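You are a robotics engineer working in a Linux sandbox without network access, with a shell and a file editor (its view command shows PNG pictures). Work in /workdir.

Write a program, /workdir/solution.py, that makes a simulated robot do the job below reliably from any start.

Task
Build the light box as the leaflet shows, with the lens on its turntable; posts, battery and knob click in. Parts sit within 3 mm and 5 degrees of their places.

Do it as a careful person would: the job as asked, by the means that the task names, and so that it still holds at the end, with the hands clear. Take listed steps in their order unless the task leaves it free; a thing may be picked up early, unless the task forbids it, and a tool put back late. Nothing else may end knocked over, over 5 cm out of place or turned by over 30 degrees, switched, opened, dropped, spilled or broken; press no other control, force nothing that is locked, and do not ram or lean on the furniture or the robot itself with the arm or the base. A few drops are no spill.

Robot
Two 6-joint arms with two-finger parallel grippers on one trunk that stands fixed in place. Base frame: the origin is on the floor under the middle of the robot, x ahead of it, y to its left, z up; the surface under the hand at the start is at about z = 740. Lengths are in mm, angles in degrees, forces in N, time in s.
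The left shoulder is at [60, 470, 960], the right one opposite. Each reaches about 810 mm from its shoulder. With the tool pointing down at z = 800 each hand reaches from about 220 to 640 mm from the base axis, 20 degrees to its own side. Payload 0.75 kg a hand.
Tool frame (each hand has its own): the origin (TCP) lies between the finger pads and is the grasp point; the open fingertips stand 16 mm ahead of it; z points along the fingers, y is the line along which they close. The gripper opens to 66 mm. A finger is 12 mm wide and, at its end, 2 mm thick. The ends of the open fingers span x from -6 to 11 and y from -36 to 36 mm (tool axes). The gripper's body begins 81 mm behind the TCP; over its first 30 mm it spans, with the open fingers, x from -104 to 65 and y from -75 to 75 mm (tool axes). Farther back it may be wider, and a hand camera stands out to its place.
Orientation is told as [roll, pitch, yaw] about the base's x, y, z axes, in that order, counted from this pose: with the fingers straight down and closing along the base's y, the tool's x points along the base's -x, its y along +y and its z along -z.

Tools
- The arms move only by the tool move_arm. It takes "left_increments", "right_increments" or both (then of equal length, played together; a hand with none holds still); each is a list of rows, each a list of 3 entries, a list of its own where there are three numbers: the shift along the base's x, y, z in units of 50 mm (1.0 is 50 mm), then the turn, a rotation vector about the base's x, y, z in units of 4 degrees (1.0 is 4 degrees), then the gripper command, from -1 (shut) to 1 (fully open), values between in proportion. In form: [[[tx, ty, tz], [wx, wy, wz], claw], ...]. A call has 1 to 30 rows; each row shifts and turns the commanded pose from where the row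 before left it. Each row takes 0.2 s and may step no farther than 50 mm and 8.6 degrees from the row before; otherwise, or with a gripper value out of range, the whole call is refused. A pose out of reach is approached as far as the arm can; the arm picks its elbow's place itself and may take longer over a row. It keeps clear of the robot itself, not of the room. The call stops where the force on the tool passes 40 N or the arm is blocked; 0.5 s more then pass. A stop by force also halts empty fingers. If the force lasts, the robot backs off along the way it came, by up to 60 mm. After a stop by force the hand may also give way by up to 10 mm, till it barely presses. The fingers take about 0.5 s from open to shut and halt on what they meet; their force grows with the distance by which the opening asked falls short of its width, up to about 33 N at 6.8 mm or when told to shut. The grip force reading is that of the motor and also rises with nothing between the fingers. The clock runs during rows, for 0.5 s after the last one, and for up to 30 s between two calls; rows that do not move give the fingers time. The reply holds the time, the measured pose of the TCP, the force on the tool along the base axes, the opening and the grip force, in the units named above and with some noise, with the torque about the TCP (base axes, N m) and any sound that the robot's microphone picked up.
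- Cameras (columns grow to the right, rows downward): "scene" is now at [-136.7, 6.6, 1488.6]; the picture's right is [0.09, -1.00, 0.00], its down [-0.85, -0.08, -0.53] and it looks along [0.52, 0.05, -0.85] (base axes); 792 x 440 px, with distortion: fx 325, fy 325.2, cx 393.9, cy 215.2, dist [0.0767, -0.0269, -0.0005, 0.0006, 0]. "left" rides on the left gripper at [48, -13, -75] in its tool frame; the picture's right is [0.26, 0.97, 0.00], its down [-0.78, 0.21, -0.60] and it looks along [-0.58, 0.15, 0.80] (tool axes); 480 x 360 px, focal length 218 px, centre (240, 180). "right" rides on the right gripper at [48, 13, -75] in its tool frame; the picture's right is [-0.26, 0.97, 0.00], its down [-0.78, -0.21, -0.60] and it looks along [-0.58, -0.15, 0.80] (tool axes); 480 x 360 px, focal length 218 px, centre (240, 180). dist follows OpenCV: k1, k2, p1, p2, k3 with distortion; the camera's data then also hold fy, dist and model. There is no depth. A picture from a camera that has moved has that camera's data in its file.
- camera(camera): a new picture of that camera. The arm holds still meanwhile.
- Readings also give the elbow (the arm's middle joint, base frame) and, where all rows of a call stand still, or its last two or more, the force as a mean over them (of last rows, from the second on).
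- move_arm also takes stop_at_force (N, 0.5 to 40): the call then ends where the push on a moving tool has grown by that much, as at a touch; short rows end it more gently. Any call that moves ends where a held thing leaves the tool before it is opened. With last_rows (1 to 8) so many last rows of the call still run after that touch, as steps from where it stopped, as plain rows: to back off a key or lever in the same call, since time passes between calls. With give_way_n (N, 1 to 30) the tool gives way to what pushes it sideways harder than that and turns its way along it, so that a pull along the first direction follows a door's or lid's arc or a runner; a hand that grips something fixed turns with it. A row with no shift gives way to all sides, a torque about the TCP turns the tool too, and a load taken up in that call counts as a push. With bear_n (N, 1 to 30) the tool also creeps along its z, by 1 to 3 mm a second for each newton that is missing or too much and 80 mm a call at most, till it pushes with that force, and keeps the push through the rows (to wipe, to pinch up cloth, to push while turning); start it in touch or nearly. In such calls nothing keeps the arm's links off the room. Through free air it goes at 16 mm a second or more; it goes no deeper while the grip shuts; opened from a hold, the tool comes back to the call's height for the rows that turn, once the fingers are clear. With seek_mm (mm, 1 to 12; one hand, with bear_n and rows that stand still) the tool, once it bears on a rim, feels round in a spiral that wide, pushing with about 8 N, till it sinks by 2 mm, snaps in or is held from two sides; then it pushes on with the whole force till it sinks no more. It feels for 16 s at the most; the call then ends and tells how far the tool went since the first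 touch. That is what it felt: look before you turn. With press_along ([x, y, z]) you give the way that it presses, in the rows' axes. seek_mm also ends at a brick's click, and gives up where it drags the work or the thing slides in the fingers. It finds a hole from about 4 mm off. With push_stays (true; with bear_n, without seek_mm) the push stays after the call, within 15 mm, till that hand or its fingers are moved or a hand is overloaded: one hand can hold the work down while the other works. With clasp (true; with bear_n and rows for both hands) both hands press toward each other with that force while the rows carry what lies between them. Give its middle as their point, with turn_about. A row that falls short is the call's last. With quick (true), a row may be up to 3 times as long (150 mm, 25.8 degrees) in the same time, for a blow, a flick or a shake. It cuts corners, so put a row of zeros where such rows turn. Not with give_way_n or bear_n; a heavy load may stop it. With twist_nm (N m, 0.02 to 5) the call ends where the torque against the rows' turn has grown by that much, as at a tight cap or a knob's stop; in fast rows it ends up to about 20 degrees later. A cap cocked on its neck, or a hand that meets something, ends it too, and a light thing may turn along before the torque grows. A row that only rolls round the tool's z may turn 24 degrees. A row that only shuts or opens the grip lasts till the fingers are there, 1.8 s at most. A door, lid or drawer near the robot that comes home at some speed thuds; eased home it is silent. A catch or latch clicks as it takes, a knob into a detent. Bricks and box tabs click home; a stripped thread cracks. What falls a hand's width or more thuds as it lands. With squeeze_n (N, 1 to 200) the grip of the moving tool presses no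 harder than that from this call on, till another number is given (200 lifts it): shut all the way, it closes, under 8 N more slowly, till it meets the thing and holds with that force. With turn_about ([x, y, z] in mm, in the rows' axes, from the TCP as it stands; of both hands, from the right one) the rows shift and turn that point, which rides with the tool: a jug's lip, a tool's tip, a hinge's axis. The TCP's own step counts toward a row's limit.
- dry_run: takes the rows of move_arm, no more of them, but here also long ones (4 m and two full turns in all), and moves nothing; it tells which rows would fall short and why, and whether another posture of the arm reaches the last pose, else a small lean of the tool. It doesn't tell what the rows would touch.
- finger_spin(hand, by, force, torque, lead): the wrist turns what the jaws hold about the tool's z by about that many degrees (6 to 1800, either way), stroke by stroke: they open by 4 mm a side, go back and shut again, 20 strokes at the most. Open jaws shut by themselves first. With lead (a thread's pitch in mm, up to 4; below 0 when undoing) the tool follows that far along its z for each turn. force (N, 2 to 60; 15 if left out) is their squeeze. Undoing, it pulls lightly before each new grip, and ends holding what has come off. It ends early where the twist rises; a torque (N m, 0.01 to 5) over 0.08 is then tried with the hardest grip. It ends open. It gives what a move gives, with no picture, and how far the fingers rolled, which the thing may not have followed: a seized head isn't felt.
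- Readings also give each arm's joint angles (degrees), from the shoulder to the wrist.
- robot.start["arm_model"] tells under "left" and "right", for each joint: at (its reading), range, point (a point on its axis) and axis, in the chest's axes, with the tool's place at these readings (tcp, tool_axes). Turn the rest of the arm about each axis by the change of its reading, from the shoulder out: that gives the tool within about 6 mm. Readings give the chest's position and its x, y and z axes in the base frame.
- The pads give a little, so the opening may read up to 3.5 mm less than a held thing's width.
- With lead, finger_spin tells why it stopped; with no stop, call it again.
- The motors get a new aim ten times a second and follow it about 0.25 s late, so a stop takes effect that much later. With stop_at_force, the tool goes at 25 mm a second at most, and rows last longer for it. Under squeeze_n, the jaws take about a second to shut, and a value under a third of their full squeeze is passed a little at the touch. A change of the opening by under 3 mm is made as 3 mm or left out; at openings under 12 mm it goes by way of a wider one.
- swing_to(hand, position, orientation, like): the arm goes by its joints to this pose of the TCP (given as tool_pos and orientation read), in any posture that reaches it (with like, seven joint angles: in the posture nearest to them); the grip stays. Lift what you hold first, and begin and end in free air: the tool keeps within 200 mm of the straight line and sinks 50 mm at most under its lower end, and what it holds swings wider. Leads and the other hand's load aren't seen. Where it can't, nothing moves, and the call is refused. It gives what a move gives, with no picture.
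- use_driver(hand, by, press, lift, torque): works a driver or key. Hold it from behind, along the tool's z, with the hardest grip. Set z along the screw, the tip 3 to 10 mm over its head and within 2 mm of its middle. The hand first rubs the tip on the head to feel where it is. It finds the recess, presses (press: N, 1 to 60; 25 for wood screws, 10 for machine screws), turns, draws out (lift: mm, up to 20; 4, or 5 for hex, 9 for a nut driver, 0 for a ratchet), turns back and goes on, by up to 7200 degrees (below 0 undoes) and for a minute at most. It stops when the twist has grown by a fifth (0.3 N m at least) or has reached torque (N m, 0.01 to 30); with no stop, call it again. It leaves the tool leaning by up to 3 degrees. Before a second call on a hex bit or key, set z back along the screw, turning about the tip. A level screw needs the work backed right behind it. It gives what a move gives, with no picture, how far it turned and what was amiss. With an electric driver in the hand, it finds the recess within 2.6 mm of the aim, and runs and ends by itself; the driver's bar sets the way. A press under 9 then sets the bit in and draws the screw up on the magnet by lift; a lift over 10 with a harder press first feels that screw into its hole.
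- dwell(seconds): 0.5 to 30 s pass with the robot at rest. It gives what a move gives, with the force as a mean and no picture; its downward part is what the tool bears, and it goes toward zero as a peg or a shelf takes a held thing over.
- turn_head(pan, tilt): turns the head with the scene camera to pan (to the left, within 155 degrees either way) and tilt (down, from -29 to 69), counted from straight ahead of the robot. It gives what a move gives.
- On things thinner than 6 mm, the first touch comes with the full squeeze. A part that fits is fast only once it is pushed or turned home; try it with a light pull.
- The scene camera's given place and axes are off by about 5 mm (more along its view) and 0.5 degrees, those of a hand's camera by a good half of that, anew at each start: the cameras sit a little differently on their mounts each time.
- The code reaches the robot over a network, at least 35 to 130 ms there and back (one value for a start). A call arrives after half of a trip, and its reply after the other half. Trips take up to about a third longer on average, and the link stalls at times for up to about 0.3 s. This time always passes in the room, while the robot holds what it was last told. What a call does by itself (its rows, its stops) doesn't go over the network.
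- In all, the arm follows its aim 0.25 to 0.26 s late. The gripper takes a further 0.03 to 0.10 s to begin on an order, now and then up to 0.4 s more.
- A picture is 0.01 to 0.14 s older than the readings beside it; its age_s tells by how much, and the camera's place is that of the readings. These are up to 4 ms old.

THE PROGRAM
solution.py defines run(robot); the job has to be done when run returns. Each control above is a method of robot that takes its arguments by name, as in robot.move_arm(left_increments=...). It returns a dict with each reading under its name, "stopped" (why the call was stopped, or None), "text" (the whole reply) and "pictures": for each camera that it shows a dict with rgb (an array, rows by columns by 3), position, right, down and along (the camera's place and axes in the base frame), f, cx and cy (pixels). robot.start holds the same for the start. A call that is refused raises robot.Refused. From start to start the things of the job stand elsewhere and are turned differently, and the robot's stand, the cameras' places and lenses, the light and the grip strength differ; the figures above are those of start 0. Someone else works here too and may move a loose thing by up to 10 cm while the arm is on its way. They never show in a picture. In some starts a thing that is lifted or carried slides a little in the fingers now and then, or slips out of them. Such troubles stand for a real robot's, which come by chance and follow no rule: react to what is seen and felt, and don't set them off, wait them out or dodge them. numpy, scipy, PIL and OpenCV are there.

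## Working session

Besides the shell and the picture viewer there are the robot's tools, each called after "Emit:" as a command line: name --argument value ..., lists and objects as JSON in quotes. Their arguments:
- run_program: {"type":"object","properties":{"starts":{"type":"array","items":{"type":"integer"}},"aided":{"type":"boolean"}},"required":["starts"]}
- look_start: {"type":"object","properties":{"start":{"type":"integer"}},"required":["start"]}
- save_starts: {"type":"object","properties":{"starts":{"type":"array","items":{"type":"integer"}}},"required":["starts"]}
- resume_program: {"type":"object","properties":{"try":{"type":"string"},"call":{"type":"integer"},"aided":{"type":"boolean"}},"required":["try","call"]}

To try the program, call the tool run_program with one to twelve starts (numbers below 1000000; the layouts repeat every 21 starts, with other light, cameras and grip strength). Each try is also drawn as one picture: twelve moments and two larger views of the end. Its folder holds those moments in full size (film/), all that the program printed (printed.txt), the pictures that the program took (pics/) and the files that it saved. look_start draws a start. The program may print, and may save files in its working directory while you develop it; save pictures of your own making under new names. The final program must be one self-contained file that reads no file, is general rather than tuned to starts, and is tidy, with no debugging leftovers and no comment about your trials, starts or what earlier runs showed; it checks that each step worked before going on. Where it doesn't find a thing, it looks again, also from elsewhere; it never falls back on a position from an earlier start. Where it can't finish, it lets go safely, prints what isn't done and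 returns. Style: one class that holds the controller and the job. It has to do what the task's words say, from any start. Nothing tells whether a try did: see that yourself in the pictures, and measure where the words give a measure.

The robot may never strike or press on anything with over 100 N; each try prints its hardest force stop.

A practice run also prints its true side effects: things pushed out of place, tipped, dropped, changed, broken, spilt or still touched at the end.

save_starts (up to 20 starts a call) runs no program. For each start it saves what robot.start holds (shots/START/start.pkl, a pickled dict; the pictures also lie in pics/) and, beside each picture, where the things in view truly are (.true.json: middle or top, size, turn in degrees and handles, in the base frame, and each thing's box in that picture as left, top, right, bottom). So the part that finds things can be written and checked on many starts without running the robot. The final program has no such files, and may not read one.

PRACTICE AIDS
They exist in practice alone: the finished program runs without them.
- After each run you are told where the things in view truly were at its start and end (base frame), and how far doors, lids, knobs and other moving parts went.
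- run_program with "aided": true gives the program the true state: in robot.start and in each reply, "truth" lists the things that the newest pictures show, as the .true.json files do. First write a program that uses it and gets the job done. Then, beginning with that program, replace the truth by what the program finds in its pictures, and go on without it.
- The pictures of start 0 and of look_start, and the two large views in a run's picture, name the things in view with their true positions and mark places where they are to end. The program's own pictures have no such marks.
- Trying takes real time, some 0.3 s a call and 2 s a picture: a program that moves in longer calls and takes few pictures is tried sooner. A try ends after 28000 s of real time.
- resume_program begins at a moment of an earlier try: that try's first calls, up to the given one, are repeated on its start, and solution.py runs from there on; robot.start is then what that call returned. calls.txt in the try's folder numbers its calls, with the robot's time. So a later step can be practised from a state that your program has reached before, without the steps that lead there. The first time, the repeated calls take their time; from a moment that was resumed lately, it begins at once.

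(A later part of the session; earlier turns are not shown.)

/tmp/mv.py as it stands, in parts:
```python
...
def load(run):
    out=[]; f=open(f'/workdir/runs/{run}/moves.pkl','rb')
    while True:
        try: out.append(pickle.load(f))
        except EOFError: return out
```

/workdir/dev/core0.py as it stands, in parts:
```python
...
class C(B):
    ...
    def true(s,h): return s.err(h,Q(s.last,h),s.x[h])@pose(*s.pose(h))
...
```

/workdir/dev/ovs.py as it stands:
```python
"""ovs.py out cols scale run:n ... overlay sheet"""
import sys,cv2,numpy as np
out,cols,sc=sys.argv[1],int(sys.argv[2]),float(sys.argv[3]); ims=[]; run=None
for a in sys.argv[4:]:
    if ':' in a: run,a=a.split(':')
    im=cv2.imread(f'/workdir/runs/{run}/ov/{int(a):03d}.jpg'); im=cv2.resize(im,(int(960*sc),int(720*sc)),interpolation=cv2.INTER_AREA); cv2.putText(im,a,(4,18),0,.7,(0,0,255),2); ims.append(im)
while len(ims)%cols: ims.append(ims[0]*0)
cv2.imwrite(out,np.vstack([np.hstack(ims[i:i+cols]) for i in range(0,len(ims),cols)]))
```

```bash
cd /workdir; cat src/5_*.py
```

```text
    # ------------------------------------------------------------ planning

    def room(self, *but, more=()):
        bodies = [body for body in self.parts + [self.deck, self.board] if not any(body is other for other in but)]
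        placed = [(self.world(body), body.solids) for body in bodies]
        return arrange(placed + [(self.board.T @ LEAFLET[0], LEAFLET[1]), (frame(), SURROUNDINGS), *more])

    def solve(self, arm, T):
        return joints_for(arm.side, T @ inv(arm.flange.T @ arm.tool.T))

    def tool_at(self, arm, q):
        return links(arm.side, q)[-1] @ arm.flange.T @ arm.tool.T

    def hand_at(self, arm, T, gap):
        return put(T, arm.hand[:, :3] + (np.asarray(gap)[..., None] / 2 * arm.hand[:, 4])[..., None] * Y)

    def balls(self, arm, q, gap):
        """Centres and radii of the balls that fill hand and arm."""
        _, shoulder, elbow, _, wrist, flange = links(arm.side, q)
        shoulder, elbow, wrist = (T[..., None, :3, 3] for T in (shoulder, elbow, wrist))
        fore = wrist + (elbow - wrist) * np.linspace(0.15, 1, 6)[:, None]
        upper = elbow + (shoulder - elbow) * np.array([[0.2], [0.4]])
        hand = self.hand_at(arm, flange @ arm.flange.T @ arm.tool.T, gap)
        return np.concatenate([hand, fore, upper], -2), np.r_[arm.hand[:, 3], [42] * 5, [52] * 3]

    def clearance(self, arm, q, gap, room, load=None, others=None):
        """The least gap between an arm, with a load, and the room or other balls."""
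        centres, radii = self.balls(arm, q, gap)
        if load is not None:
            carried = put(self.tool_at(arm, q) @ load.T, load.kind.balls[:, :3])
            centres, radii = np.concatenate([centres, carried], -2), np.r_[radii, load.kind.balls[:, 3]]
        gaps = (distance(centres, room) - radii).min(-1)
        return gaps if others is None else np.minimum(gaps, apart(centres, radii, others[:, :3], others[:, 3]) - 10)

    def route(self, arm, goal, margin):
        """Joint postures that lead to a goal clear of everything, or None."""
        room, others = self.room(arm.load), self.blockers(arm)
        ends = np.array([self.posture(arm), goal])
        spare = self.clearance(arm, ends, arm.gap, room, arm.load, others) - 1.5

        def excess(q):
            needed = np.minimum(margin, (spare + 0.1 * norm((q[:, None] - ends) * LEVERS)).min(1))
            return self.clearance(arm, q, arm.gap, room, arm.load, others) - needed

        def linked(a, b):
            between = np.linspace(a, b, 3 + int(norm((b - a) * LEVERS) / 12))
            return (excess(between[2::5]) >= 0).all() and (excess(between) >= 0).all()

        if spare[1] < -4:
            return None
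        if linked(*ends):
            return ends
        vias = self.detours(arm, ends)
        vias = np.vstack([ends, vias[excess(vias) > 0][:260]])
        lengths = norm((vias[:, None] - vias) * LEVERS)
        tight = 25 / (np.clip(excess(vias), 0, 80) + 8)
        weights, tested = lengths * (1 + lengths / 500) * (1 + tight + tight[:, None]) + 30, set()
        for _ in range(200):
            onward = dijkstra(weights, indices=1, return_predecessors=True)[1]
            if onward[0] < 0:
                return None
            path = [0]
            while path[-1] != 1:
                path.append(onward[path[-1]])
            blocked = [(a, b) for a, b in zip(path, path[1:]) if (a, b) not in tested and not linked(vias[a], vias[b])]
            tested.update(zip(path, path[1:]))
            for a, b in blocked:
                weights[a, b] = weights[b, a] = 0
            if not blocked:
                kept = [0]
                while kept[-1] < len(path) - 1:
                    kept.append(next(k for k in range(len(path) - 1, kept[-1], -1)
                                     if k == kept[-1] + 1 or linked(vias[path[kept[-1]]], vias[path[k]])))
                return vias[path][kept]
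        return None

    def detours(self, arm, ends):
        """Postures worth passing between two others: drawn back and up from either, or raised from the way between."""
        count = 200
        scale = self.random.uniform(0.05, 1, (count, 1))**1.5
        up, back = 260 * scale.T * self.random.uniform(0, 1, (2, count))**2
        tools = shift(z=up) @ self.tool_at(arm, ends)[np.arange(count) % 2] @ shift(z=-back)
        drawn = self.solve(arm, tools @ twist(self.random.normal(size=(count, 6)) * scale * [25, 25, 25, 12, 12, 12]))
        between = ends[0] + np.clip(self.random.uniform(-0.2, 1.2, (count, 1)), 0, 1) * (ends[1] - ends[0])
        raised = between + 1.3 * scale * (self.random.normal(size=(count, 6)) * [12, 14, 14, 16, 16, 12] + [0, -20, 0, 0, 0, 0])
        vias = self.random.permutation(np.vstack([drawn, raised]))
        return vias[np.isfinite(strain(arm, vias))]

    def reach_cost(self, arm, tools, rise, leeway=0):
        """Strain of gripping or letting go at tool frames, with the way in along the fingers and the way up."""
        q = self.solve(arm, np.stack([tools, tools @ shift(z=-STAND_OFF), shift(z=rise) @ tools]))
        return np.where(np.abs(q - q[0]).max((0, -1)) < 50, strain(arm, q, leeway).max(0), np.inf)

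    def crowding(self, arm, tools, widths, rise, room, leeway=0):
        """Cost of how near the same moves come to other things."""
        stops = [(tools @ shift(z=-back), opening(widths)) for back in (0, 12, 28, STAND_OFF)]
        stops += [(shift(z=up) @ tools, widths) for up in (rise / 2, rise)]
        gaps, alive = np.full(len(tools), 30.0), np.arange(len(tools))
        for T, gap in stops:
            gaps[alive] = np.minimum(gaps[alive], leeway + self.clearance(arm, self.solve(arm, T[alive]), gap[alive], room))
            alive = np.flatnonzero(gaps > 0)
        return np.where(gaps > 0, 5 / (np.abs(gaps) + 1.5), np.inf)

    def access(self, arm, sort, T, grips, widths, rise, room, leeway=0):
        """For each grip on a part at T, the least cost among the part's like turns and the tool frame for it."""
        tools = each(T @ sort.turns, grips).reshape(len(sort.turns), len(grips), 4, 4)
        costs = self.reach_cost(arm, tools, rise, leeway)
        costs += norm(self.solve(arm, tools)[..., 3::2]) / 150
        open_ = np.isfinite(costs)
        costs[open_] += self.crowding(arm, tools[open_], np.broadcast_to(widths, costs.shape)[open_], rise, room, leeway)
        return costs.min(0), tools[costs.argmin(0), np.arange(len(grips))]

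    def final_grips(self, part, place):
        """For each arm, the cost of building the part in with each grip."""
        sort, room = part.kind, self.room(part)
        goal = self.deck.T @ place
        return [sort.costs + self.access(arm, sort, goal, sort.grips, sort.widths, sort.entry + HOVER, room)[0]
                for arm in self.arms]

    def plan_set_down(self, arm, part, grip, width, finals):
        """Where to put a part down so that a hand can take it with a final grip, or else with any."""
        sort, room = part.kind, self.room(part)
        spots = put(inv(self.board.T) @ self.deck.T, grid([-72, -36, 0, 36, 72], [-72, -36, 0, 36, 72], [0]))[:, :2]
        spots = np.vstack([spots, grid([-115, -70], [-220, -270, -320])])
        lying = each(spin(Z, np.arange(0, 360, 15)), np.array([
            shift(z=-put(rest, skin(sort.solids))[:, 2].min()) @ shift(*-put(rest, [sort.middle])[0, :2]) @ rest
            for rest in sort.rests]))
        poses = self.board.T @ each(frame(np.c_[spots, self.ground(spots)]), lying)
        above = distance(put(shift(z=40) @ poses, sort.balls[:, :3]), room)
        beside = distance(put(shift(z=14) @ poses, sort.balls[:, :3]), room)
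        costs = self.reach_cost(arm, poses @ grip, 30)
        open_ = np.flatnonzero(np.isfinite(costs) & ((np.minimum(above, beside) - sort.balls[:, 3]).min(1) > 9))
        costs = costs[open_] + self.crowding(arm, poses[open_] @ grip, np.full(len(open_), width), 30, room, 3)
        keep = np.argsort(costs + self.random.uniform(0, 1, len(costs)))[:min(3600 // len(sort.turns), np.isfinite(costs).sum())]
        poses, costs = poses[open_][keep], costs[keep]
        plans = [Record(cost=cost + 25, pose=pose, taker=None) for cost, pose in zip(costs[:1], poses)]
        from_above = (sort.rests[0] @ sort.grips)[:, 2, 2] < -0.25
        for taker, final in zip(self.arms, np.where(from_above, finals, np.inf)):
            good = np.argsort(final)[:min(24, np.isfinite(final).sum())]
            grips = each(sort.turns[::1 + len(sort.turns) // 13], sort.grips[good])
            if len(grips) and len(poses):
                which = np.resize(good, len(grips))
                tools = each(poses, grips)
                totals = (costs[:, None] + final[which]).ravel() + self.reach_cost(taker, tools, sort.rise)
                widths = np.resize(sort.widths[which], len(tools))
                best, cost = cheapest(totals, lambda k: self.crowding(taker, tools[k], widths[k], sort.rise, room))
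                if best is not None:
                    plans.append(Record(cost=cost, pose=poses[best // len(grips)], taker=None))
        return best_of(plans)

    def plan_hand_over(self, arm, part, grip, width, finals):
        """How to hold a part out so that the other hand can take it with a final grip."""
        sort, taker, room = part.kind, self.other(arm), self.room(part)
        final = finals[taker is self.arms[1]]
        good = np.argsort(final)[:min(60, np.isfinite(final).sum())]
        grips = each(sort.turns[::1 + len(sort.turns) // 13], sort.grips[good])
        which, radii = np.resize(good, len(grips)), arm.hand[:, 3]
        gaps = np.full(len(grips), 30.0)
        for leaving, coming in ((0, 0), (25, 0), (0, 25)):
            giving = self.hand_at(arm, grip @ shift(z=-leaving), opening(width))
            taking = self.hand_at(taker, grips @ shift(z=-coming), opening(sort.widths[which]))
            gaps = np.minimum(gaps, apart(taking, radii, giving, radii))
        grips, which, gaps = grips[gaps > 4], which[gaps > 4], gaps[gaps > 4]
        if not len(grips):
            return None
        turns = pointing(*grid(np.arange(-120, 121, 20), np.arange(0, 106, 15), [-90, -45, 0, 45, 90, 180]).T)
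        poses = turns @ inv(frame(axes=grip[:3, :3])) @ frame(-sort.middle)
        poses = each(frame(grid([330, 410], [-140, -70, 0, 70, 140], [1030, 1080])), poses)
        costs = self.reach_cost(arm, poses @ grip, 0) + 1.5 * (1 - poses[:, 2, 2]) + (poses[:, 2, 3] - 900) / 150
        keep = np.argsort(costs + self.random.uniform(0, 1.5, len(costs)))[:min(400, np.isfinite(costs).sum())]
        poses, tools = poses[keep], each(poses[keep], grips)
        totals = (costs[keep, None] + final[which] + 15 / gaps).ravel() + self.reach_cost(taker, tools, 0)
        load = Record(T=inv(grip), kind=sort)

        def crowded(k):
            giving, taking = self.solve(arm, poses[k // len(grips)] @ grip), self.solve(taker, tools[k] @ shift(z=-20))
            gap = np.minimum(self.clearance(arm, giving, WIDEST, room, load), self.clearance(taker, taking, WIDEST, room))
            (a, a_radii), (b, b_radii) = self.balls(arm, giving, width), self.balls(taker, taking, width)
            return np.where((gap > 25) & (apart(a[:, -12:], a_radii[-12:], b, b_radii) > 20)
                            & (apart(a, a_radii, b[:, -12:], b_radii[-12:]) > 20), 0, np.inf)

        best, cost = cheapest(totals, crowded)
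        if best is None:
            return None
        return Record(cost=cost, pose=poses[best // len(grips)], taker=taker, grip=grips[best % len(grips)],
                      width=sort.widths[which[best % len(grips)]])

    def plan_change(self, arm, part, grip, width, finals):
        """The best way from a grip to a final one."""
        plans = [self.plan_set_down(arm, part, grip, width, finals)] if part.kind.set_down else []
        if not any(plan and plan.cost < 25 for plan in plans):
            plans.append(self.plan_hand_over(arm, part, grip, width, finals))
        return best_of(plans)

    def plan_pick(self, part, finals, direct_only=False):
        """The arm and grip with which to take up a resting part."""
        sort, room, T = part.kind, self.room(part), self.world(part)
        costs, tools = (np.concatenate(column) for column in zip(*[
            self.access(arm, sort, T, sort.grips, sort.widths, sort.rise, room) for arm in self.arms]))

        def pick(k, cost, direct=False):
            return Record(cost=cost, part=part, arm=self.arms[k // len(sort.grips)], grip=inv(T) @ tools[k],
                          width=sort.widths[k % len(sort.grips)], direct=direct)

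        direct = costs + np.concatenate(finals)
        plans = [pick(direct.argmin(), direct.min(), True)] if np.isfinite(direct.min()) else []
        if direct.min() > 9 and not direct_only:
            costs = costs + np.tile(sort.costs, 2)
            for k in np.argsort(costs + self.random.uniform(0, 2, len(costs)))[:min(30, np.isfinite(costs).sum())]:
                plan = pick(k, costs[k] + 3)
                change = self.plan_change(plan.arm, part, plan.grip, plan.width, finals)
                if change:
                    plan.cost += change.cost
                    plans.append(plan)
                if sum(plan.cost < 25 for plan in plans) > 3 or len(plans) > 7:
                    break
        return best_of(plans)

    def plan_fetch(self, parts, finals):
        plan = best_of(self.plan_pick(part, finals, direct_only=True) for part in parts)
        return plan if plan and plan.cost < 9 else best_of([plan] + [self.plan_pick(part, finals) for part in parts[:2]])

    def footing(self, part):
        """The level frame on the board under a lying part, y along its width, and the part's sizes from there."""
        x, y, _ = put(part.T, [part.kind.middle])[0]
        foot = shift(x, y, BOARD_TOP) @ spin(Z, 90 + np.arctan2(part.T[1, 0], part.T[0, 0]) / RAD)
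        return foot, np.abs(put(inv(foot) @ part.T, skin(part.solids[:1]))).max(0)

    def room_at_rest(self, part):
        """What will stand round a part once the hands have put back their loads."""
        loads = [arm.load for arm in self.arms if arm.load]
        return self.room(part, *loads, more=[(self.board.T @ load.origin, load.solids) for load in loads])

    def remoteness(self, part, foot):
        """A function that tells how far, round the things on the board, and turned, footings of a part lie from one."""
        corner, cell = np.array([-100, -420]), 5
        cells = grid(np.arange(70), np.arange(170)).reshape(70, 170, 2) * cell + corner
        taken = distance(put(self.board.T, np.dstack([cells, np.full((70, 170), BOARD_TOP + 10)])), self.room(part)) < 0
        gaps = cell * (cv2.distanceTransform(np.uint8(~taken), cv2.DIST_L2, 5) - 0.5)
        toll = np.interp(gaps - self.footing(part)[1][:2].min(), [-30, 0, 25], [80, 12, 0])
        ways = 10 * np.maximum(norm(cells - foot[:2, 3]), cell) - 9 * cell
        steps = cell * norm(grid(np.arange(-2, 3), np.arange(-2, 3))).reshape(5, 5)
        for _ in range(80):
            ways = np.minimum(ways, grey_erosion(ways, structure=-steps) + toll)

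        def remoteness(feet):
            turn = np.arccos(np.clip(np.abs(feet[..., :3, 0] @ foot[:3, 0]), 0, 1)) / RAD
            way = sample(ways.T.astype(np.float32) - 1e4, (feet[..., :2, 3] - corner) / cell) + 1e4
            return np.hypot(way, turn * (part.solids[0, 6] == 0))

        return remoteness

    def plan_harbour(self, part, least):
        """The nearest footing, at least so far off, on and round which a hand can take a part."""
        (foot, size), rise, room = self.footing(part), part.kind.rise, self.room_at_rest(part)
        choices = grid(np.arange(20, 171, 15), np.arange(-300, 361, 15), np.arange(-90, 90, 15))
        feet = shift(*choices[:, :2].T, BOARD_TOP) @ spin(Z, choices[:, 2])
        feet = feet[distance(put(self.board.T @ feet, contour(size, part.solids[0, 6], 15)), room).min(1) > 12]
        tools = self.board.T @ each(feet, shift(z=0.65 * size[2]) @ pointing(0, [22.5, 37.5, 45, 52.5]) @ frame(-PAD))
        remoteness = self.remoteness(part, foot)(feet)
        remoteness[remoteness < least] = np.inf
        near, plans = frame(grid([-5, 5], [-5, 5], [0])), []

        def surcharge(k):
            around = each(near, tools[k])
            costs = self.reach_cost(arm, around, rise) + self.crowding(arm, around, np.full(len(around), 2 * size[1]), rise, room)
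            return costs.reshape(len(near), -1).max(0)

        for arm in self.arms:
            costs = np.repeat(remoteness, 4) / 25 + np.where(self.reach_cost(arm, tools, rise, -1) < 9, 0, np.inf)
            best, cost = cheapest(costs, surcharge, 64, 80)
            plans += [] if best is None else [Record(cost=cost, foot=feet[best // 4])]
        return best_of(plans)

    def strokes(self, part):
        """Straight strokes of a stick at a lying part: for each step the stick's frame, the part's footing,
        and a penalty for what the part has brushed against so far."""
        (foot, size), is_round = self.footing(part), part.solids[0, 6]
        half, rounding, asides = ((0, 0), size[0] + 6, [0]) if is_round else (size[:2], 11.5, np.arange(-36, 37, 6))
        azimuth, aside = grid(np.arange(0, 360, 7.5), asides).T
        lines = spin(Z, azimuth) @ shift(y=aside)
        ahead = put(lines, grid(np.arange(-90, 1), [0], [0]))[..., :2]
        backs = 91 - (norm(np.maximum(np.abs(ahead) - half, 0)) < rounding + 9).argmax(1)
        rods = (lines @ shift(-backs))[backs < 91, None] @ shift(np.arange(0, 100, 3))
        feet = foot @ pushed(half, rounding, rods[..., 0, 3] + 1j * rods[..., 1, 3])
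        gaps = distance(put(self.board.T @ feet, contour(size, is_round, 6)), self.room_at_rest(part)).min(-1)
        gaps = np.minimum(gaps, (BOARD_SOLIDS[0, 3:5] - np.abs(feet[..., :2, 3] - BOARD_SOLIDS[0, :2])).min(-1) - 14)
        brushes = np.maximum(np.minimum(gaps[:, :1], 5) - np.minimum.accumulate(gaps, 1), 0)
        return self.board.T @ foot @ rods @ shift(z=STICK_HEIGHT), feet, brushes**(3 if is_round else 2) / 3

    def plan_stick(self, arm, starts, ends, costs, room):
        """The one of some strokes that an arm can best make with a post."""
        stick = arm.load or Record(T=inv(POST.grips[STICK_GRIPS][0]), kind=POST)
        poses = np.array([shift(z=STICK_LIFT) @ starts, starts, (starts + ends) / 2, ends, shift(z=STICK_LIFT) @ ends])
        q = self.solve(arm, poses @ inv(stick.T))

        def crowded(k):
            gap = self.clearance(arm, q[:, k], 20, room, stick).min(0)
            return np.where(gap > 1, 5 / np.abs(gap), np.inf)

        best, cost = cheapest(costs + strain(arm, q).max(0), crowded, 96, 60)
        return None if best is None else Record(cost=cost, which=best)

    def plan_push(self, arm, part):
        """The stroke that brings a lying part nearest to where a hand can take it. A round part is pushed
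        with a flat side of the post."""
        (sticks, feet, brushes), foot = self.strokes(part), self.footing(part)[0]
        turns = POST.turns if part.solids[0, 6] else spin(Z, np.arange(0, 360, 22.5))
        for least in (14, 50, 100):
            harbour = self.plan_harbour(part, least)
            if harbour is None:
                break
            remoteness = self.remoteness(part, harbour.foot)
            gains = remoteness(foot) - remoteness(feet) - brushes
            best = (gains - 0.25 * np.arange(gains.shape[1])).argmax(1)
            lines, stops = np.tile(np.arange(len(best)), 2), np.r_[best, (best + 3) // 2]
            starts, ends = each(sticks[lines, 0], turns), each(sticks[lines, stops + 1], turns)
            costs = np.repeat(np.where(gains > 5, -gains / 5, np.inf)[lines, stops], len(turns))
            if plan := self.plan_stick(arm, starts, ends, costs, self.room(part, arm.load)):
                plan.start, plan.end = inv(self.world(part)) @ [starts[plan.which], ends[plan.which]]
                plan.outcome = inv(part.T) @ feet[lines, stops][plan.which // len(turns)] @ inv(foot) @ part.T
                return plan
        return None

    def plan_rake(self, arm, part):
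        """How to get a post into a hand as a stick, if that hand can push a part nearer with it."""
        finals = [np.where(STICK_GRIPS & (other is arm), 0, np.inf) for other in self.arms]
        stroke = self.plan_push(arm, part)
        fetch = stroke and self.plan_fetch(self.loose(POST), finals)
        return fetch and Record(cost=stroke.cost + 2 * fetch.cost, arm=arm, fetch=fetch, finals=finals)

    def plan_stroke(self, tools, costs, width, way, room):
        """The arm and the one of some tool frames with which to start along a way."""
        plans = []
        for arm in self.arms:
            totals = costs + self.reach_cost(arm, tools, 20) + self.reach_cost(arm, frame(way) @ tools, 20)
            totals += norm(self.solve(arm, tools)[..., 3::2]) / 150
            best, cost = cheapest(totals, lambda k: self.crowding(arm, tools[k], np.full(len(k), width), 20, room))
            plans += [] if best is None else [Record(cost=cost, arm=arm, tool=tools[best])]
        return best_of(plans)

    def plan_touch(self, point, gap, way, wish):
        """How to bring the fingertips to a point and on along a way, the fingers pointing about as wished."""
        choices = grid(np.arange(-90, 91, 15), np.arange(0, 46, 7.5), [-90, -45, 0, 45, 90])
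        tools = frame(point) @ pointing(*choices.T) @ frame(-TIP)
        plan = self.plan_stroke(tools, 10 * norm(tools[:, :3, 2] - wish)**2, gap, way, self.room())
        if plan is None:
            raise RuntimeError("no hand can push there")
        return plan

    def viewpoint(self, arm, points, others=None, unlike=(), nearest=130, margin=20):
        """A posture from which an arm's camera sees points well, if possible from another side than before."""
        middle = points.mean(0)
        ray = camera_mount(arm.side)[:3, :3] @ unit([0, -0.2, 1])
        aimed = frame(axes=Rotation.align_vectors([Z], [ray])[0].as_matrix())
        choices = grid(np.array([1, 1.3, 1.7, 2.3, 3.1]) * nearest, np.arange(-150, 151, 15), [15, 30, 45, 60, 72],
                       [-90, -60, -30, 0, 30, 60, 90, 180])
        looks = pointing(*choices[:, 1:].T)
        tools = frame(middle) @ looks @ shift(z=-choices[:, 0]) @ aimed @ frame(-arm.camera.T[:3, 3])
        q = self.solve(arm, tools)
        costs = 0.3 * strain(arm, q) + 3 * np.log(choices[:, 0]) + ((choices[:, 2] - 45) / 35)**2
        costs += norm((q - self.posture(arm)) * LEVERS) / 900
        for direction in unlike[-3:]:
            costs += 3 * np.maximum(looks[:, :3, 2] @ direction, 0)**8
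        room, others = self.room(), self.blockers(arm) if others is None else others
        view = Record(arm=Record(gap=WIDEST), camera=arm.camera, dist=None, focal=218, centre=(240, 180),
                      free=np.pad(np.ones((330, 450), np.float32), 15))
        self.mask_fingers(view)

        def unseen(k):
            clear = self.clearance(arm, q[k], WIDEST, room, None, others) > margin
            eyes, shares = tools[k[clear]] @ arm.camera.T, np.zeros(len(k))
            shown = sample(view.free, project(view, put(inv(eyes), points))) > 0.99
            shares[clear] = (shown & ~hidden(eyes[:, None, :3, 3], points, room, others)).mean(1)
            return np.where(shares > 0, -4 * np.log(shares + 0.01), np.inf)

        best, cost = cheapest(costs, unseen, 128, 40)
        return None if best is None else Record(arm=arm, q=q[best], cost=cost, along=unit(middle - put(tools[best], [arm.camera.T[:3, 3]])[0]))
```

```bash
cd /workdir; cat dev/devlog.py; cat lg.sh cl.sh build.sh; cat dev/all.sh
```

```text
# ======== DEV ========
import sys, pickle, io, time, os, base64, zlib, traceback
KINDS = dict(TURNTABLE=TURNTABLE, LENS=LENS, KNOB=KNOB, BATTERY=BATTERY, POST=POST, BACKDROP=BACKDROP, DIFFUSER=DIFFUSER, RAIL=RAIL, BAR=BAR)
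SHARED = dict(KINDS, DE=DECK_EDGES, DS=DECK_SOLIDS, BS=BOARD_SOLIDS)
for _k, _v in KINDS.items(): SHARED[_k + 'e'] = _v.edges; SHARED[_k + 's'] = _v.solids
for _i, (_s, _p) in enumerate(STEPS): SHARED['place%d' % _i] = _p
def dump_state(b):
    ids = {id(v): k for k, v in SHARED.items()}
    f = io.BytesIO(); p = pickle.Pickler(f); p.persistent_id = lambda o: ids.get(id(o))
    p.dump({k: v for k, v in vars(b).items() if k != 'robot'}); return zlib.compress(f.getvalue(), 1)
def load_state(b, data):
    u = pickle.Unpickler(io.BytesIO(zlib.decompress(data))); u.persistent_load = SHARED.get; vars(b).update(u.load())
def fm(v, n=1): return '[' + ' '.join('%.*f' % (n, x) for x in np.ravel(v)) + ']'
TRUE_NAMES = {'turntable': 'turntable', 'lens': 'red ringed lens', 'knob': 'dimmer knob', 'battery': 'lamp battery', 'post': 'grooved post', 'backdrop': 'backdrop panel', 'diffuser': 'diffuser panel', 'rail': 'top rail', 'light bar': 'light bar'}
class Spy:
    def __init__(s, r, n=0): s.r, s.n, s.start, s.t, s.truth, s.Refused = r, n, r.start, 0, None, r.Refused
    def __getattr__(s, name):
        def call(**k):
            out = getattr(s.r, name)(**k); s.n += 1; s.t = out.get('t', s.t); s.last = out
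            if name == 'camera': s.truth = out.get('truth')
            else: s.reply = out
            if out.get('stopped') or out.get('heard'): log('!!', str(out.get('stopped') or '')[:110], out.get('heard') or '')
            if time.time() - T0 > 60 * MINUTES or s.n > 1100: log('GUARD'); raise SystemExit
            return out
        return call
T0 = time.time(); MINUTES = 115; OUT = None; SPY = None; DEPTH = [0]
def log(*a):
    if OUT: print('%4d %5.0f' % (SPY.n, SPY.t), ' ' * DEPTH[0], *a, file=OUT, flush=True)
    else: print(*a)
def overlay(view):
    im = cv2.resize((255 * (np.clip(view.image, 0, 255) / 255)**0.7).astype(np.uint8)[..., ::-1], None, fx=2, fy=2, interpolation=cv2.INTER_CUBIC)
    im = np.ascontiguousarray(im)
    edge = cv2.morphologyEx(cv2.resize(view.free, None, fx=2, fy=2, interpolation=cv2.INTER_NEAREST), cv2.MORPH_GRADIENT, np.ones((2, 2))) > 0
    im[edge] = (255, 120, 0)
    for pix, col in getattr(view, 'dots', []):
        for p in pix: cv2.circle(im, tuple(np.round((p + .5) * 2 - .5).astype(int).tolist()), 1, col, -1)
    return im[::-1, ::-1] if view.arm else im
class Dev(LightBoxBuilder):
    def take_picture(s, arm=None):
        view = super().take_picture(arm); view.n = s.robot.n; view.dots = []
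        if OUT: open('st/%03d.pkl' % view.n, 'wb').write(dump_state(s))
        return view
    def match(s, view, body, T, cov):
        m = super().match(view, body, T, cov); m.T, m.prior = T, cov; MATCHES.append(m); return m
    def fit(s, view, body, *a):
        MATCHES.clear(); met = super().fit(view, body, *a); m = next((m for m in MATCHES if m.met == met), MATCHES[0])
        if m.met:
            e = s.edges_in_view(view, body, m.T @ twist(m.step)); chi = m.step @ np.linalg.solve(m.prior, m.step)
            view.dots.append((project(view, put(m.T @ twist(m.step), e[:, :3])), (0, 255, 0) if met else (0, 0, 255)))
            if OUT: cv2.imwrite('ov/%03d.jpg' % view.n, overlay(view))
            t = ''
            if s.robot.truth and body.name in TRUE_NAMES:
                c = put(s.world(body), [body.kind.middle])[0]; T = [x for x in s.robot.truth if x['name'] == TRUE_NAMES[body.name]]
                D = [x for x in s.robot.truth if x['name'] == 'light box deck']
                if D: s.bias = put(inv(s.deck.T), [[0, 0, 0]])[0] * 0; s.true_deck = frame(D[0]['centre']) @ spin(Z, D[0]["yaw"] + 90) @ shift(0, 22.5, 4)
                if T and hasattr(s, 'true_deck'):
                    c = put(s.true_deck @ inv(s.deck.T), [c])[0] - [0, 0, 6.75 * (body.kind is TURNTABLE)]
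                    x = min(T, key=lambda x: norm(x['centre'] - c)); t = 'err' + fm(c - x['centre']) + ' t%s' % x.get('tilt')
            log('fit', view.camera.name, body.name, 'n%d met%.2f%s%s chi%.0f' % (len(e), m.met, '' if met else ' REJECT', ' BOLD(%.2f)' % MATCHES[0].met if m is not MATCHES[0] else '', chi), fm(m.step), 'sd' + fm(np.sqrt(np.diag(m.cov)), 2), t)
        elif body is not s.deck: log('fit', view.camera.name, body.name, 'UNSEEN')
        return met
    def send(s, arm, orders):
        before = arm.order, arm.read; out = super().send(arm, orders)
        if OUT: pickle.dump((s.robot.n, s.robot.t, arm.side, before, np.array(orders), arm.read, s.robot.reply[arm.name + '_contact_force'], arm.load and arm.load.name, sys._getframe(1).f_code.co_name, sys._getframe(2).f_code.co_name), open('moves.pkl', 'ab'))
        return out
    def steer(s, arm, T, heading, points, trust=0.):
        out = super().steer(arm, T, heading, points, trust)
        log("steer", arm.name, "err", fm(put(s.world(arm.tool), points) - put(T, points)), 'F', fm(s.robot.reply[arm.name + '_contact_force'], 0), s.where(arm)); return out
    def shove(s, arm, way, force, free=0):
        T = s.world(arm.tool); super().shove(arm, way, force, free)
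        log('shove', fm(way), 'gone', fm((s.world(arm.tool) - T)[:3, 3]), 'F', fm(s.robot.reply[arm.name + '_contact_force'], 0), 'deck', fm(untwist(inv(s.board.T) @ s.deck.T)))
    def push(s, arm, part, plan):
        def pose(): f = s.footing(part)[0]; return fm([f[0, 3], f[1, 3], (np.arctan2(f[1, 0], f[0, 0]) / RAD + 90) % 180 - 90], 0)
        a, b = (put(part.T @ T, [[0, 0, 0]])[0, :2] for T in (plan.start, plan.end)); log('> push', arm.name, part.name, 'at', pose(), 'stick', fm(a, 0), fm(b, 0))
        super().push(arm, part, plan); log('  expected', pose())
    def detect(s, view, sort, spots):
        T, m = super().detect(view, sort, spots)
        log('detect', sort.name, '%.2f' % m, '' if T is None else fm(put(T, [sort.middle])) + ' yaw%.0f' % (np.arctan2(T[1, 0], T[0, 0]) / RAD)); return T, m
    def slide(s, arm, T, trust=1.0):
        e = super().slide(arm, T, trust); r = s.robot.reply
        log('slide', arm.name, fm(T[:3, 3]), 'short', fm(e), 'F', fm(r[arm.name + '_contact_force'], 0), 'gap', arm.gap, s.where(arm)); return e
    def where(s, arm):
        if not arm.load: return ''
        return 'feet' + fm(put(inv(s.deck.T) @ s.world(arm.load), arm.load.kind.feet))
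    def way_to(s, arm, goal, margins):
        p = super().way_to(arm, goal, margins); log('way', arm.name, 'PARK' if goal is PARKED else fm(goal, 0), None if p is None else len(p)); return p
    def set_gap(s, arm, gap):
        n = s.robot.n; super().set_gap(arm, gap)
        if s.robot.n > n: log('gap', arm.name, gap, '->', arm.gap)
    def bear_down(s, arm, T, force):
        out = super().bear_down(arm, T, force); r = s.robot.reply
        log('bear', force, s.where(arm), 'F', fm(r[arm.name + '_contact_force'], 0), 'gap', arm.gap)
        return out
    def uncertainty(s, part):
        u = super().uncertainty(part)
        if getattr(s, 'told', None) != u: log('uncertainty %.2f' % u)
        s.told = u; return u
    def turn_battery(s, view, part):
        T = part.T; super().turn_battery(view, part); log('battery turn', fm(untwist(inv(T) @ part.T)[3:], 0), 'top yaw %.0f' % (np.arctan2(part.T[1, 2], part.T[0, 2]) / RAD), [x['yaw'] for x in s.robot.truth or [] if 'batt' in x['name']])
    def measure(s, part):
        super().measure(part); place = min((p for k, p in STEPS if k is part.kind), key=lambda p: norm((p - part.T)[:3, 3]))
        log('MEASURED', part.name, fm(s.miss(part, place)[0]), 'sure', part.sure, 'clicked', s.clicked)
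    def persist(s, action, *a, **k):
        ok = super().persist(action, *a, **k)
        if not ok: log('## GAVE UP', getattr(action, '__name__', ''))
        if not ok and action == s.step and any(a[0] is x for x in (KNOB, BATTERY, LENS, BACKDROP, DIFFUSER, BAR)) and GO_ON:
            s.persist(s.empty_hands, tries=2); s.skipped = getattr(s, 'skipped', []) + [a[1]]; return not any(arm.load for arm in s.arms)
        return ok
    def survey(s):
        if RESUME: return
        super().survey()
        for a in s.arms: log('calib', a.name, fm(a.offset), fm(untwist(a.flange.T)), fm(untwist(inv(camera_mount(a.side)) @ a.camera.T), 2))
        log('deck', fm(untwist(s.deck.T)))
    def step(s, sort, place):
        if any(p is place for p in getattr(s, 'skipped', [])): return
        k = [p is place for _, p in STEPS].index(True)
        if k >= STOP_AT: raise SystemExit
        if k not in ONLY.get(tuple(s.robot.start['left_tool_pos']), [k]): return
        log('=====', k, sort.name, 'deck', fm(untwist(s.deck.T)))
        if OUT: open('st/step%02d_%03d.pkl' % (k, s.robot.n), 'wb').write(dump_state(s))
        return super().step(sort, place)
def traced(name):
    f = getattr(Dev, name)
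    def g(s, *a, **k):
        d = []
        for x in a:
            if isinstance(x, Record):
                d.append(getattr(x, 'name', ''))
                if hasattr(x, 'cost'): d.append('cost%.1f' % x.cost)
                if hasattr(x, 'grip'): d.append('pad' + fm(put(x.grip, [PAD]), 0) + ' way' + fm(x.grip[:3, 2], 2))
            elif name.endswith('board'): d.append(fm(x))
        log('>', name, *d); DEPTH[0] += 1
        try: return f(s, *a, **k)
        except (RuntimeError, InterruptedError) as e:
            if not hasattr(e, 'told'): e.told = 1; log('## TROUBLE', e)
            raise
        finally: DEPTH[0] -= 1
    setattr(Dev, name, g)
for _n in 'change_grip calibrate take_stock search examine pick hand_over set_down rake put_back draw_deck return_deck press_top insert review recover empty_hands'.split():
    if hasattr(Dev, _n): traced(_n)
MATCHES = []; GO_ON = True; RESUME = None; STOP_AT = 99; ONLY = {}
def run(robot):
    global OUT, SPY
    os.makedirs('st', exist_ok=True); os.makedirs('ov', exist_ok=True)
    OUT = open('out.txt', 'w'); globals()['print'] = lambda *a, file=None, **k: __import__('builtins').print(*a, file=file or OUT, flush=True); SPY = Spy(robot); b = Dev(SPY)
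    if RESUME: SPY.n = RESUME[0]; load_state(b, base64.b64decode(RESUME[1]))
    try: b.build()
    except SystemExit: pass
    except Exception: log('EXC', traceback.format_exc())
    log('END'); open('st/end_%03d.pkl' % SPY.n, 'wb').write(dump_state(b))
#!/bin/bash
# lg.sh run from to [egrep -v pattern] : compact log
awk -v a=$2 -v b=$3 '$1>=a && $1<=b' runs/$1/out.txt | grep -vE "${4:-^$}" | sed -E 's/ +/ /g; s/^ //; s/ sd\[[^]]*\]//; s/-0\.0\b/0/g; s/\b0\.0\b/0/g; s/right/R/g; s/left/L/g; s/ gap [0-9.]+ / /' | cut -c1-${W:-150}
#!/bin/bash
# cl.sh run from to [extra exclude]: very compact log
W=${W:-150} ./lg.sh $1 $2 $3 "fit .* deck|way |fit . tool|fit .* post${4:+|$4}" | sed -E 's/ short \[[^]]*\]//; s/steer (.) err \[[^]]*\]/st\1/; s/slide (.) \[[^]]*\]/sl\1/; s/^([0-9]+) [0-9]+ /\1 /; s/uncertainty/u/; s/fit (.) /f\1 /; s/ chi[0-9]+//'
#!/bin/bash
# build.sh            -> final;  build.sh dev [stop_at] [state.pkl]
cd /workdir; cat src/*.py > solution.py
if [ "$1" = dev ]; then cat dev/devlog.py >> solution.py; echo "STOP_AT = ${2:-99}" >> solution.py
  if [ -n "$3" ]; then n=$(basename $3 .pkl); n=${n##*_}; echo "RESUME = (int('$n'), '$(base64 -w0 $3)')" >> solution.py; echo resume at call $n; fi
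fi
[ -n "$EXTRA" ] && cat $EXTRA >> solution.py
python3 -c "import runpy; runpy.run_path('solution.py')" && wc -l solution.py
#!/bin/bash
# all.sh [layouts]: mock on two cores
export OMP_NUM_THREADS=1 OPENBLAS_NUM_THREADS=1; L=(${@:-$(seq 0 20)}); h=$(( (${#L[@]}+1)/2 ))
python3 sim.py ${L[@]:0:h} > /tmp/a.txt 2>&1 & python3 sim.py ${L[@]:h} > /tmp/b.txt 2>&1; wait
cat /tmp/a.txt /tmp/b.txt | sed -E 's/## TROUBLE//g; s/The light box is built/OK/; s/## GAVE UP step/XX/g' | cut -c1-${W:-260}
```

```bash
cd /workdir; W=170 ./cl.sh 023_start102 0 22 | head -70
```

```text
4 > take_stock
5 detect lens 0.75 [-111.0 -371.0 2.6] yaw0
5 detect light bar 0.94 [54.0 -308.0 -13.5] yaw179
5 detect light bar 0.94 [108.0 -362.0 -13.5] yaw0
5 detect battery 0.96 [165.0 136.0 -7.0] yaw30
5 detect knob 0.89 [141.0 -5.0 -11.0] yaw0
5 detect rail 0.88 [51.0 -254.0 -14.0] yaw0
5 detect rail 0.86 [54.0 -203.0 -14.0] yaw178
5 detect turntable 0.56 [-156.0 -266.0 -1.2] yaw0
5 > calibrate L
8 fL fingers n45 met0.96 [-1.5 -1.1 -0.6 0.1 -0.2 0] 
10 fL fingers n45 met0.96 [0 0 0 0 0 0] 
12 fL fingers n45 met0.98 [0 0 0 0 0 0] 
13 > calibrate R
15 fR fingers n46 met0.91 [-0.6 1.7 3.9 -0.2 -0.2 0.1] 
17 fR fingers n46 met0.65 [0 0 0.2 -0.1 -0.1 0] 
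21 fR fingers n46 met1.00 [0 0 0 0 0 0] 
21 calib L [0.3 0.5 -0.8 0.8 -1.1 -1.7] [-0.5 -0.2 0 0 0 0] [1.08 -1.08 -0.19 0.19 0.21 0.10]
21 calib R [-1.9 -0.2 0.9 3.1 -0.4 -2.2] [-0.2 -0.3 -1.8 0 -0.1 0] [-1.43 2.59 -3.35 0.20 -0.21 -0.25]
21 deck [442.8 -19.2 768.3 0 0 -0.6]
21 ===== 0 turntable deck [442.8 -19.2 768.3 0 0 -0.6]
21 > examine turntable
```

```bash
cd /workdir; W=150 ./lg.sh 023_start102 0 60 "way " | head -70; python3 - <<E
import json
for f in ['shots/18/pics/000_scene.true.json']:
    try:
        d=json.load(open(f))
        for x in (d if isinstance(d,list) else d.get('things',d)): print(x.get('name'), x.get('centre'), x.get('yaw'), x.get('tilt'))
    except Exception as e: print(e)
E
```

```text
4 8 fit scene deck n235 met1.00 chi1 [-6.1 0 6.2 -0.1 -0.3 -0.4] 
4 8 > take_stock
5 8 fit scene deck n235 met1.00 chi0 [0 0 -0.1 0 0 0] 
5 8 detect lens 0.75 [-111.0 -371.0 2.6] yaw0
5 8 detect light bar 0.94 [54.0 -308.0 -13.5] yaw179
5 8 detect light bar 0.94 [108.0 -362.0 -13.5] yaw0
5 8 detect battery 0.96 [165.0 136.0 -7.0] yaw30
5 8 detect knob 0.89 [141.0 -5.0 -11.0] yaw0
5 8 detect rail 0.88 [51.0 -254.0 -14.0] yaw0
5 8 detect rail 0.86 [54.0 -203.0 -14.0] yaw178
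5 8 detect turntable 0.56 [-156.0 -266.0 -1.2] yaw0
5 8 > calibrate L
8 26 fit L fingers n45 met0.96 chi1 [-1.5 -1.1 -0.6 0.1 -0.2 0] 
8 26 fit L deck n225 met0.96 chi1 [1.8 7.7 3.5 -0.1 -0.6 1.5] 
10 32 fit L fingers n45 met0.96 chi0 [0 0 0 0 0 0] 
10 32 fit L deck n204 met0.94 chi2 [3.4 1.7 -0.3 0.4 -0.2 1.0] 
12 37 fit L fingers n45 met0.98 chi0 [0 0 0 0 0 0] 
12 37 fit L deck n160 met0.94 chi1 [-1.5 0.6 0.3 0.1 0.2 0] 
13 42 > calibrate R
15 45 fit R fingers n46 met0.91 chi4 [-0.6 1.7 3.9 -0.2 -0.2 0.1] 
15 45 fit R deck n201 met0.98 chi5 [-23.5 8.1 -8.5 -1.4 0.5 2.7] 
17 52 fit R fingers n46 met0.65 chi1 [0 0 0.2 -0.1 -0.1 0] 
17 52 fit R deck n222 met0.95 chi0 [0.4 0.3 -0.1 -0.2 -0.1 -0.2] 
21 71 fit R fingers n46 met1.00 chi0 [0 0 0 0 0 0] 
21 71 fit R deck n218 met0.98 chi7 [5.9 5.2 6.9 1.3 -0.9 -0.9] 
21 71 calib L [0.3 0.5 -0.8 0.8 -1.1 -1.7] [-0.5 -0.2 0 0 0 0] [1.08 -1.08 -0.19 0.19 0.21 0.10]
21 71 calib R [-1.9 -0.2 0.9 3.1 -0.4 -2.2] [-0.2 -0.3 -1.8 0 -0.1 0] [-1.43 2.59 -3.35 0.20 -0.21 -0.25]
21 71 deck [442.8 -19.2 768.3 0 0 -0.6]
21 71 ===== 0 turntable deck [442.8 -19.2 768.3 0 0 -0.6]
21 71 > examine turntable
23 75 detect turntable 0.84 [-153.0 -260.0 -1.2] yaw0
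23 75 fit R turntable n74 met0.58 REJECT chi3 [-2.4 -5.5 -3.3 -9.0 2.2 0] err[0 6.5 0] t0
25 80 detect turntable 0.77 [-147.0 -269.0 -1.2] yaw0
25 80 fit R turntable n73 met0.44 REJECT chi2 [-3.9 2.8 0.5 7.5 7.3 -0.1] err[6.0 -2.5 0] t0
27 84 fit R deck n183 met0.88 chi8 [-3.0 0.9 0.9 0.4 0.1 0.3] 
27 84 detect turntable 0.78 [-154.5 -272.0 -1.2] yaw0
27 84 fit R turntable n74 met0.59 REJECT chi5 [2.7 8.0 -3.6 9.3 -2.7 0] err[-1.4 -5.5 0] t0
27 84 > search turntable
27 84 > take_stock
29 88 fit scene deck n235 met1.00 chi0 [0.1 0 0 0 0 0] 
29 88 detect turntable 0.30 [-48.0 214.0 -1.2] yaw0
31 92 fit R deck n141 met0.98 chi3 [0.9 0.8 0.9 0.1 0.1 0.1] 
31 92 detect turntable 0.34 [-210.0 -128.0 -9.2] yaw0
31 92 > examine turntable
33 95 fit R deck n139 met0.87 chi1 [0 -0.2 0.3 0.1 0 0] 
33 95 detect turntable 0.05 [-229.5 -120.5 -9.2] yaw0
33 95 detect turntable 0.48 [-234.0 -215.0 -9.2] yaw0
33 95 fit R turntable n49 met0.24 REJECT chi7 [1.1 10.4 0 0 0 0] err[-81.1 51.6 -8.0] t0
36 103 detect turntable 0.20 [-205.5 -131.0 -9.2] yaw0
36 103 detect turntable 0.28 [-201.0 -116.0 -9.2] yaw0
38 108 detect turntable 0.12 [-234.0 -147.5 -9.2] yaw0
38 108 detect turntable 0.44 [-201.0 -200.0 -9.2] yaw0
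38 108 fit R turntable n60 met0.15 REJECT chi4 [-0.4 8.5 0.4 0 0 0] err[-48.1 66.6 -8.0] t0
38 108 > search turntable
38 108 > take_stock
40 114 fit scene deck n235 met1.00 chi0 [0 0 0 0 0 0] 
40 114 detect turntable 0.30 [-153.0 -365.0 -1.2] yaw0
42 118 fit R deck n149 met0.98 chi3 [0.6 1.0 0.6 0 0.1 0.1] 
42 118 detect turntable 0.24 [-171.0 -149.0 -9.2] yaw0
44 121 fit R deck n144 met0.95 chi2 [-0.3 0.1 -0.4 0.1 -0.1 0] 
44 121 detect turntable 0.34 [-87.0 -119.0 -1.2] yaw0
44 121 > examine turntable
46 123 fit R deck n170 met0.84 chi2 [0.4 -0.1 -0.7 -0.1 0.1 -0.1] 
46 123 detect turntable 0.35 [-109.5 -112.8 -1.2] yaw0
46 123 detect turntable 0.29 [-75.0 -132.3 -1.2] yaw0
48 130 fit R deck n64 met0.89 chi3 [0 1.4 0.5 0 0 0] 
48 130 detect turntable 0.28 [-63.0 -129.3 -1.2] yaw0
48 130 detect turntable 0.40 [-207.0 -96.3 -9.2] yaw0
51 139 fit R deck n58 met0.98 chi3 [-0.1 -0.3 -1.4 0 0.2 0] 
51 139 detect turntable 0.16 [-75.0 -112.8 -1.2] yaw0
backdrop panel [500.0, 185.0, 819.0] 0.0 0
diffuser panel [500.0, 245.0, 819.0] 0.0 0
diffuser panel [500.0, 305.0, 819.0] 0.0 0
turntable [287.0, -282.0, 760.0] -45.0 0
red ringed lens [331.0, -386.0, 771.0] 41.0 0
top rail [500.0, -220.0, 759.0] -90.0 0
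light bar [500.0, -325.0, 754.0] 0.0 0
top rail [500.0, -270.0, 759.0] -90.0 0
light bar [551.0, -376.0, 754.0] -2.0 0
grooved post [335.0, 150.0, 833.0] -90.0 0
grooved post [335.0, 210.0, 833.0] -90.0 0
grooved post [335.0, 270.0, 833.0] -90.0 0
grooved post [335.0, 330.0, 833.0] -90.0 0
lamp battery [606.0, 125.0, 761.0] -107.0 90
dimmer knob [580.0, -21.0, 757.0] 165.0 0
light box deck [440.0, -38.0, 764.0] -90.0 0
```

```bash
cd /workdir; ls runs/023_start102/ov | head -30 | tr '\n' ' '; python3 dev/ovs.py /tmp/o.png 3 0.6 023_start102:15 17 19 21 23 25 2>&1 | tail -3
```

```text
004.jpg 005.jpg 008.jpg 010.jpg 012.jpg 015.jpg 017.jpg 021.jpg 023.jpg 025.jpg 027.jpg 029.jpg 031.jpg 033.jpg 038.jpg 040.jpg 042.jpg 044.jpg 046.jpg 048.jpg 051.jpg 053.jpg 060.jpg 063.jpg 065.jpg 067.jpg 072.jpg 074.jpg 076.jpg 078.jpg                                                                   ~~~~~~~~~~^^^^^^^^^^^^^^^^^^^^^^^^^^^^^^^^^^^^^^^^^^^^^^^^^^^^^^^^^^^
cv2.error: OpenCV(4.12.0) /io/opencv/modules/imgproc/src/resize.cpp:4208: error: (-215:Assertion failed) !ssize.empty() in function 'resize'
```

```bash
cd /workdir; python3 dev/ovs.py /tmp/o.png 3 0.6 023_start102:17 21 23 25 27 2>&1 | tail -3; cat dev/ovs.py
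```

```text
"""ovs.py out cols scale run:n ... overlay sheet"""
import sys,cv2,numpy as np
out,cols,sc=sys.argv[1],int(sys.argv[2]),float(sys.argv[3]); ims=[]; run=None
for a in sys.argv[4:]:
    if ':' in a: run,a=a.split(':')
    im=cv2.imread(f'/workdir/runs/{run}/ov/{int(a):03d}.jpg'); im=cv2.resize(im,(int(960*sc),int(720*sc)),interpolation=cv2.INTER_AREA); cv2.putText(im,a,(4,18),0,.7,(0,0,255),2); ims.append(im)
while len(ims)%cols: ims.append(ims[0]*0)
cv2.imwrite(out,np.vstack([np.hstack(ims[i:i+cols]) for i in range(0,len(ims),cols)]))
```

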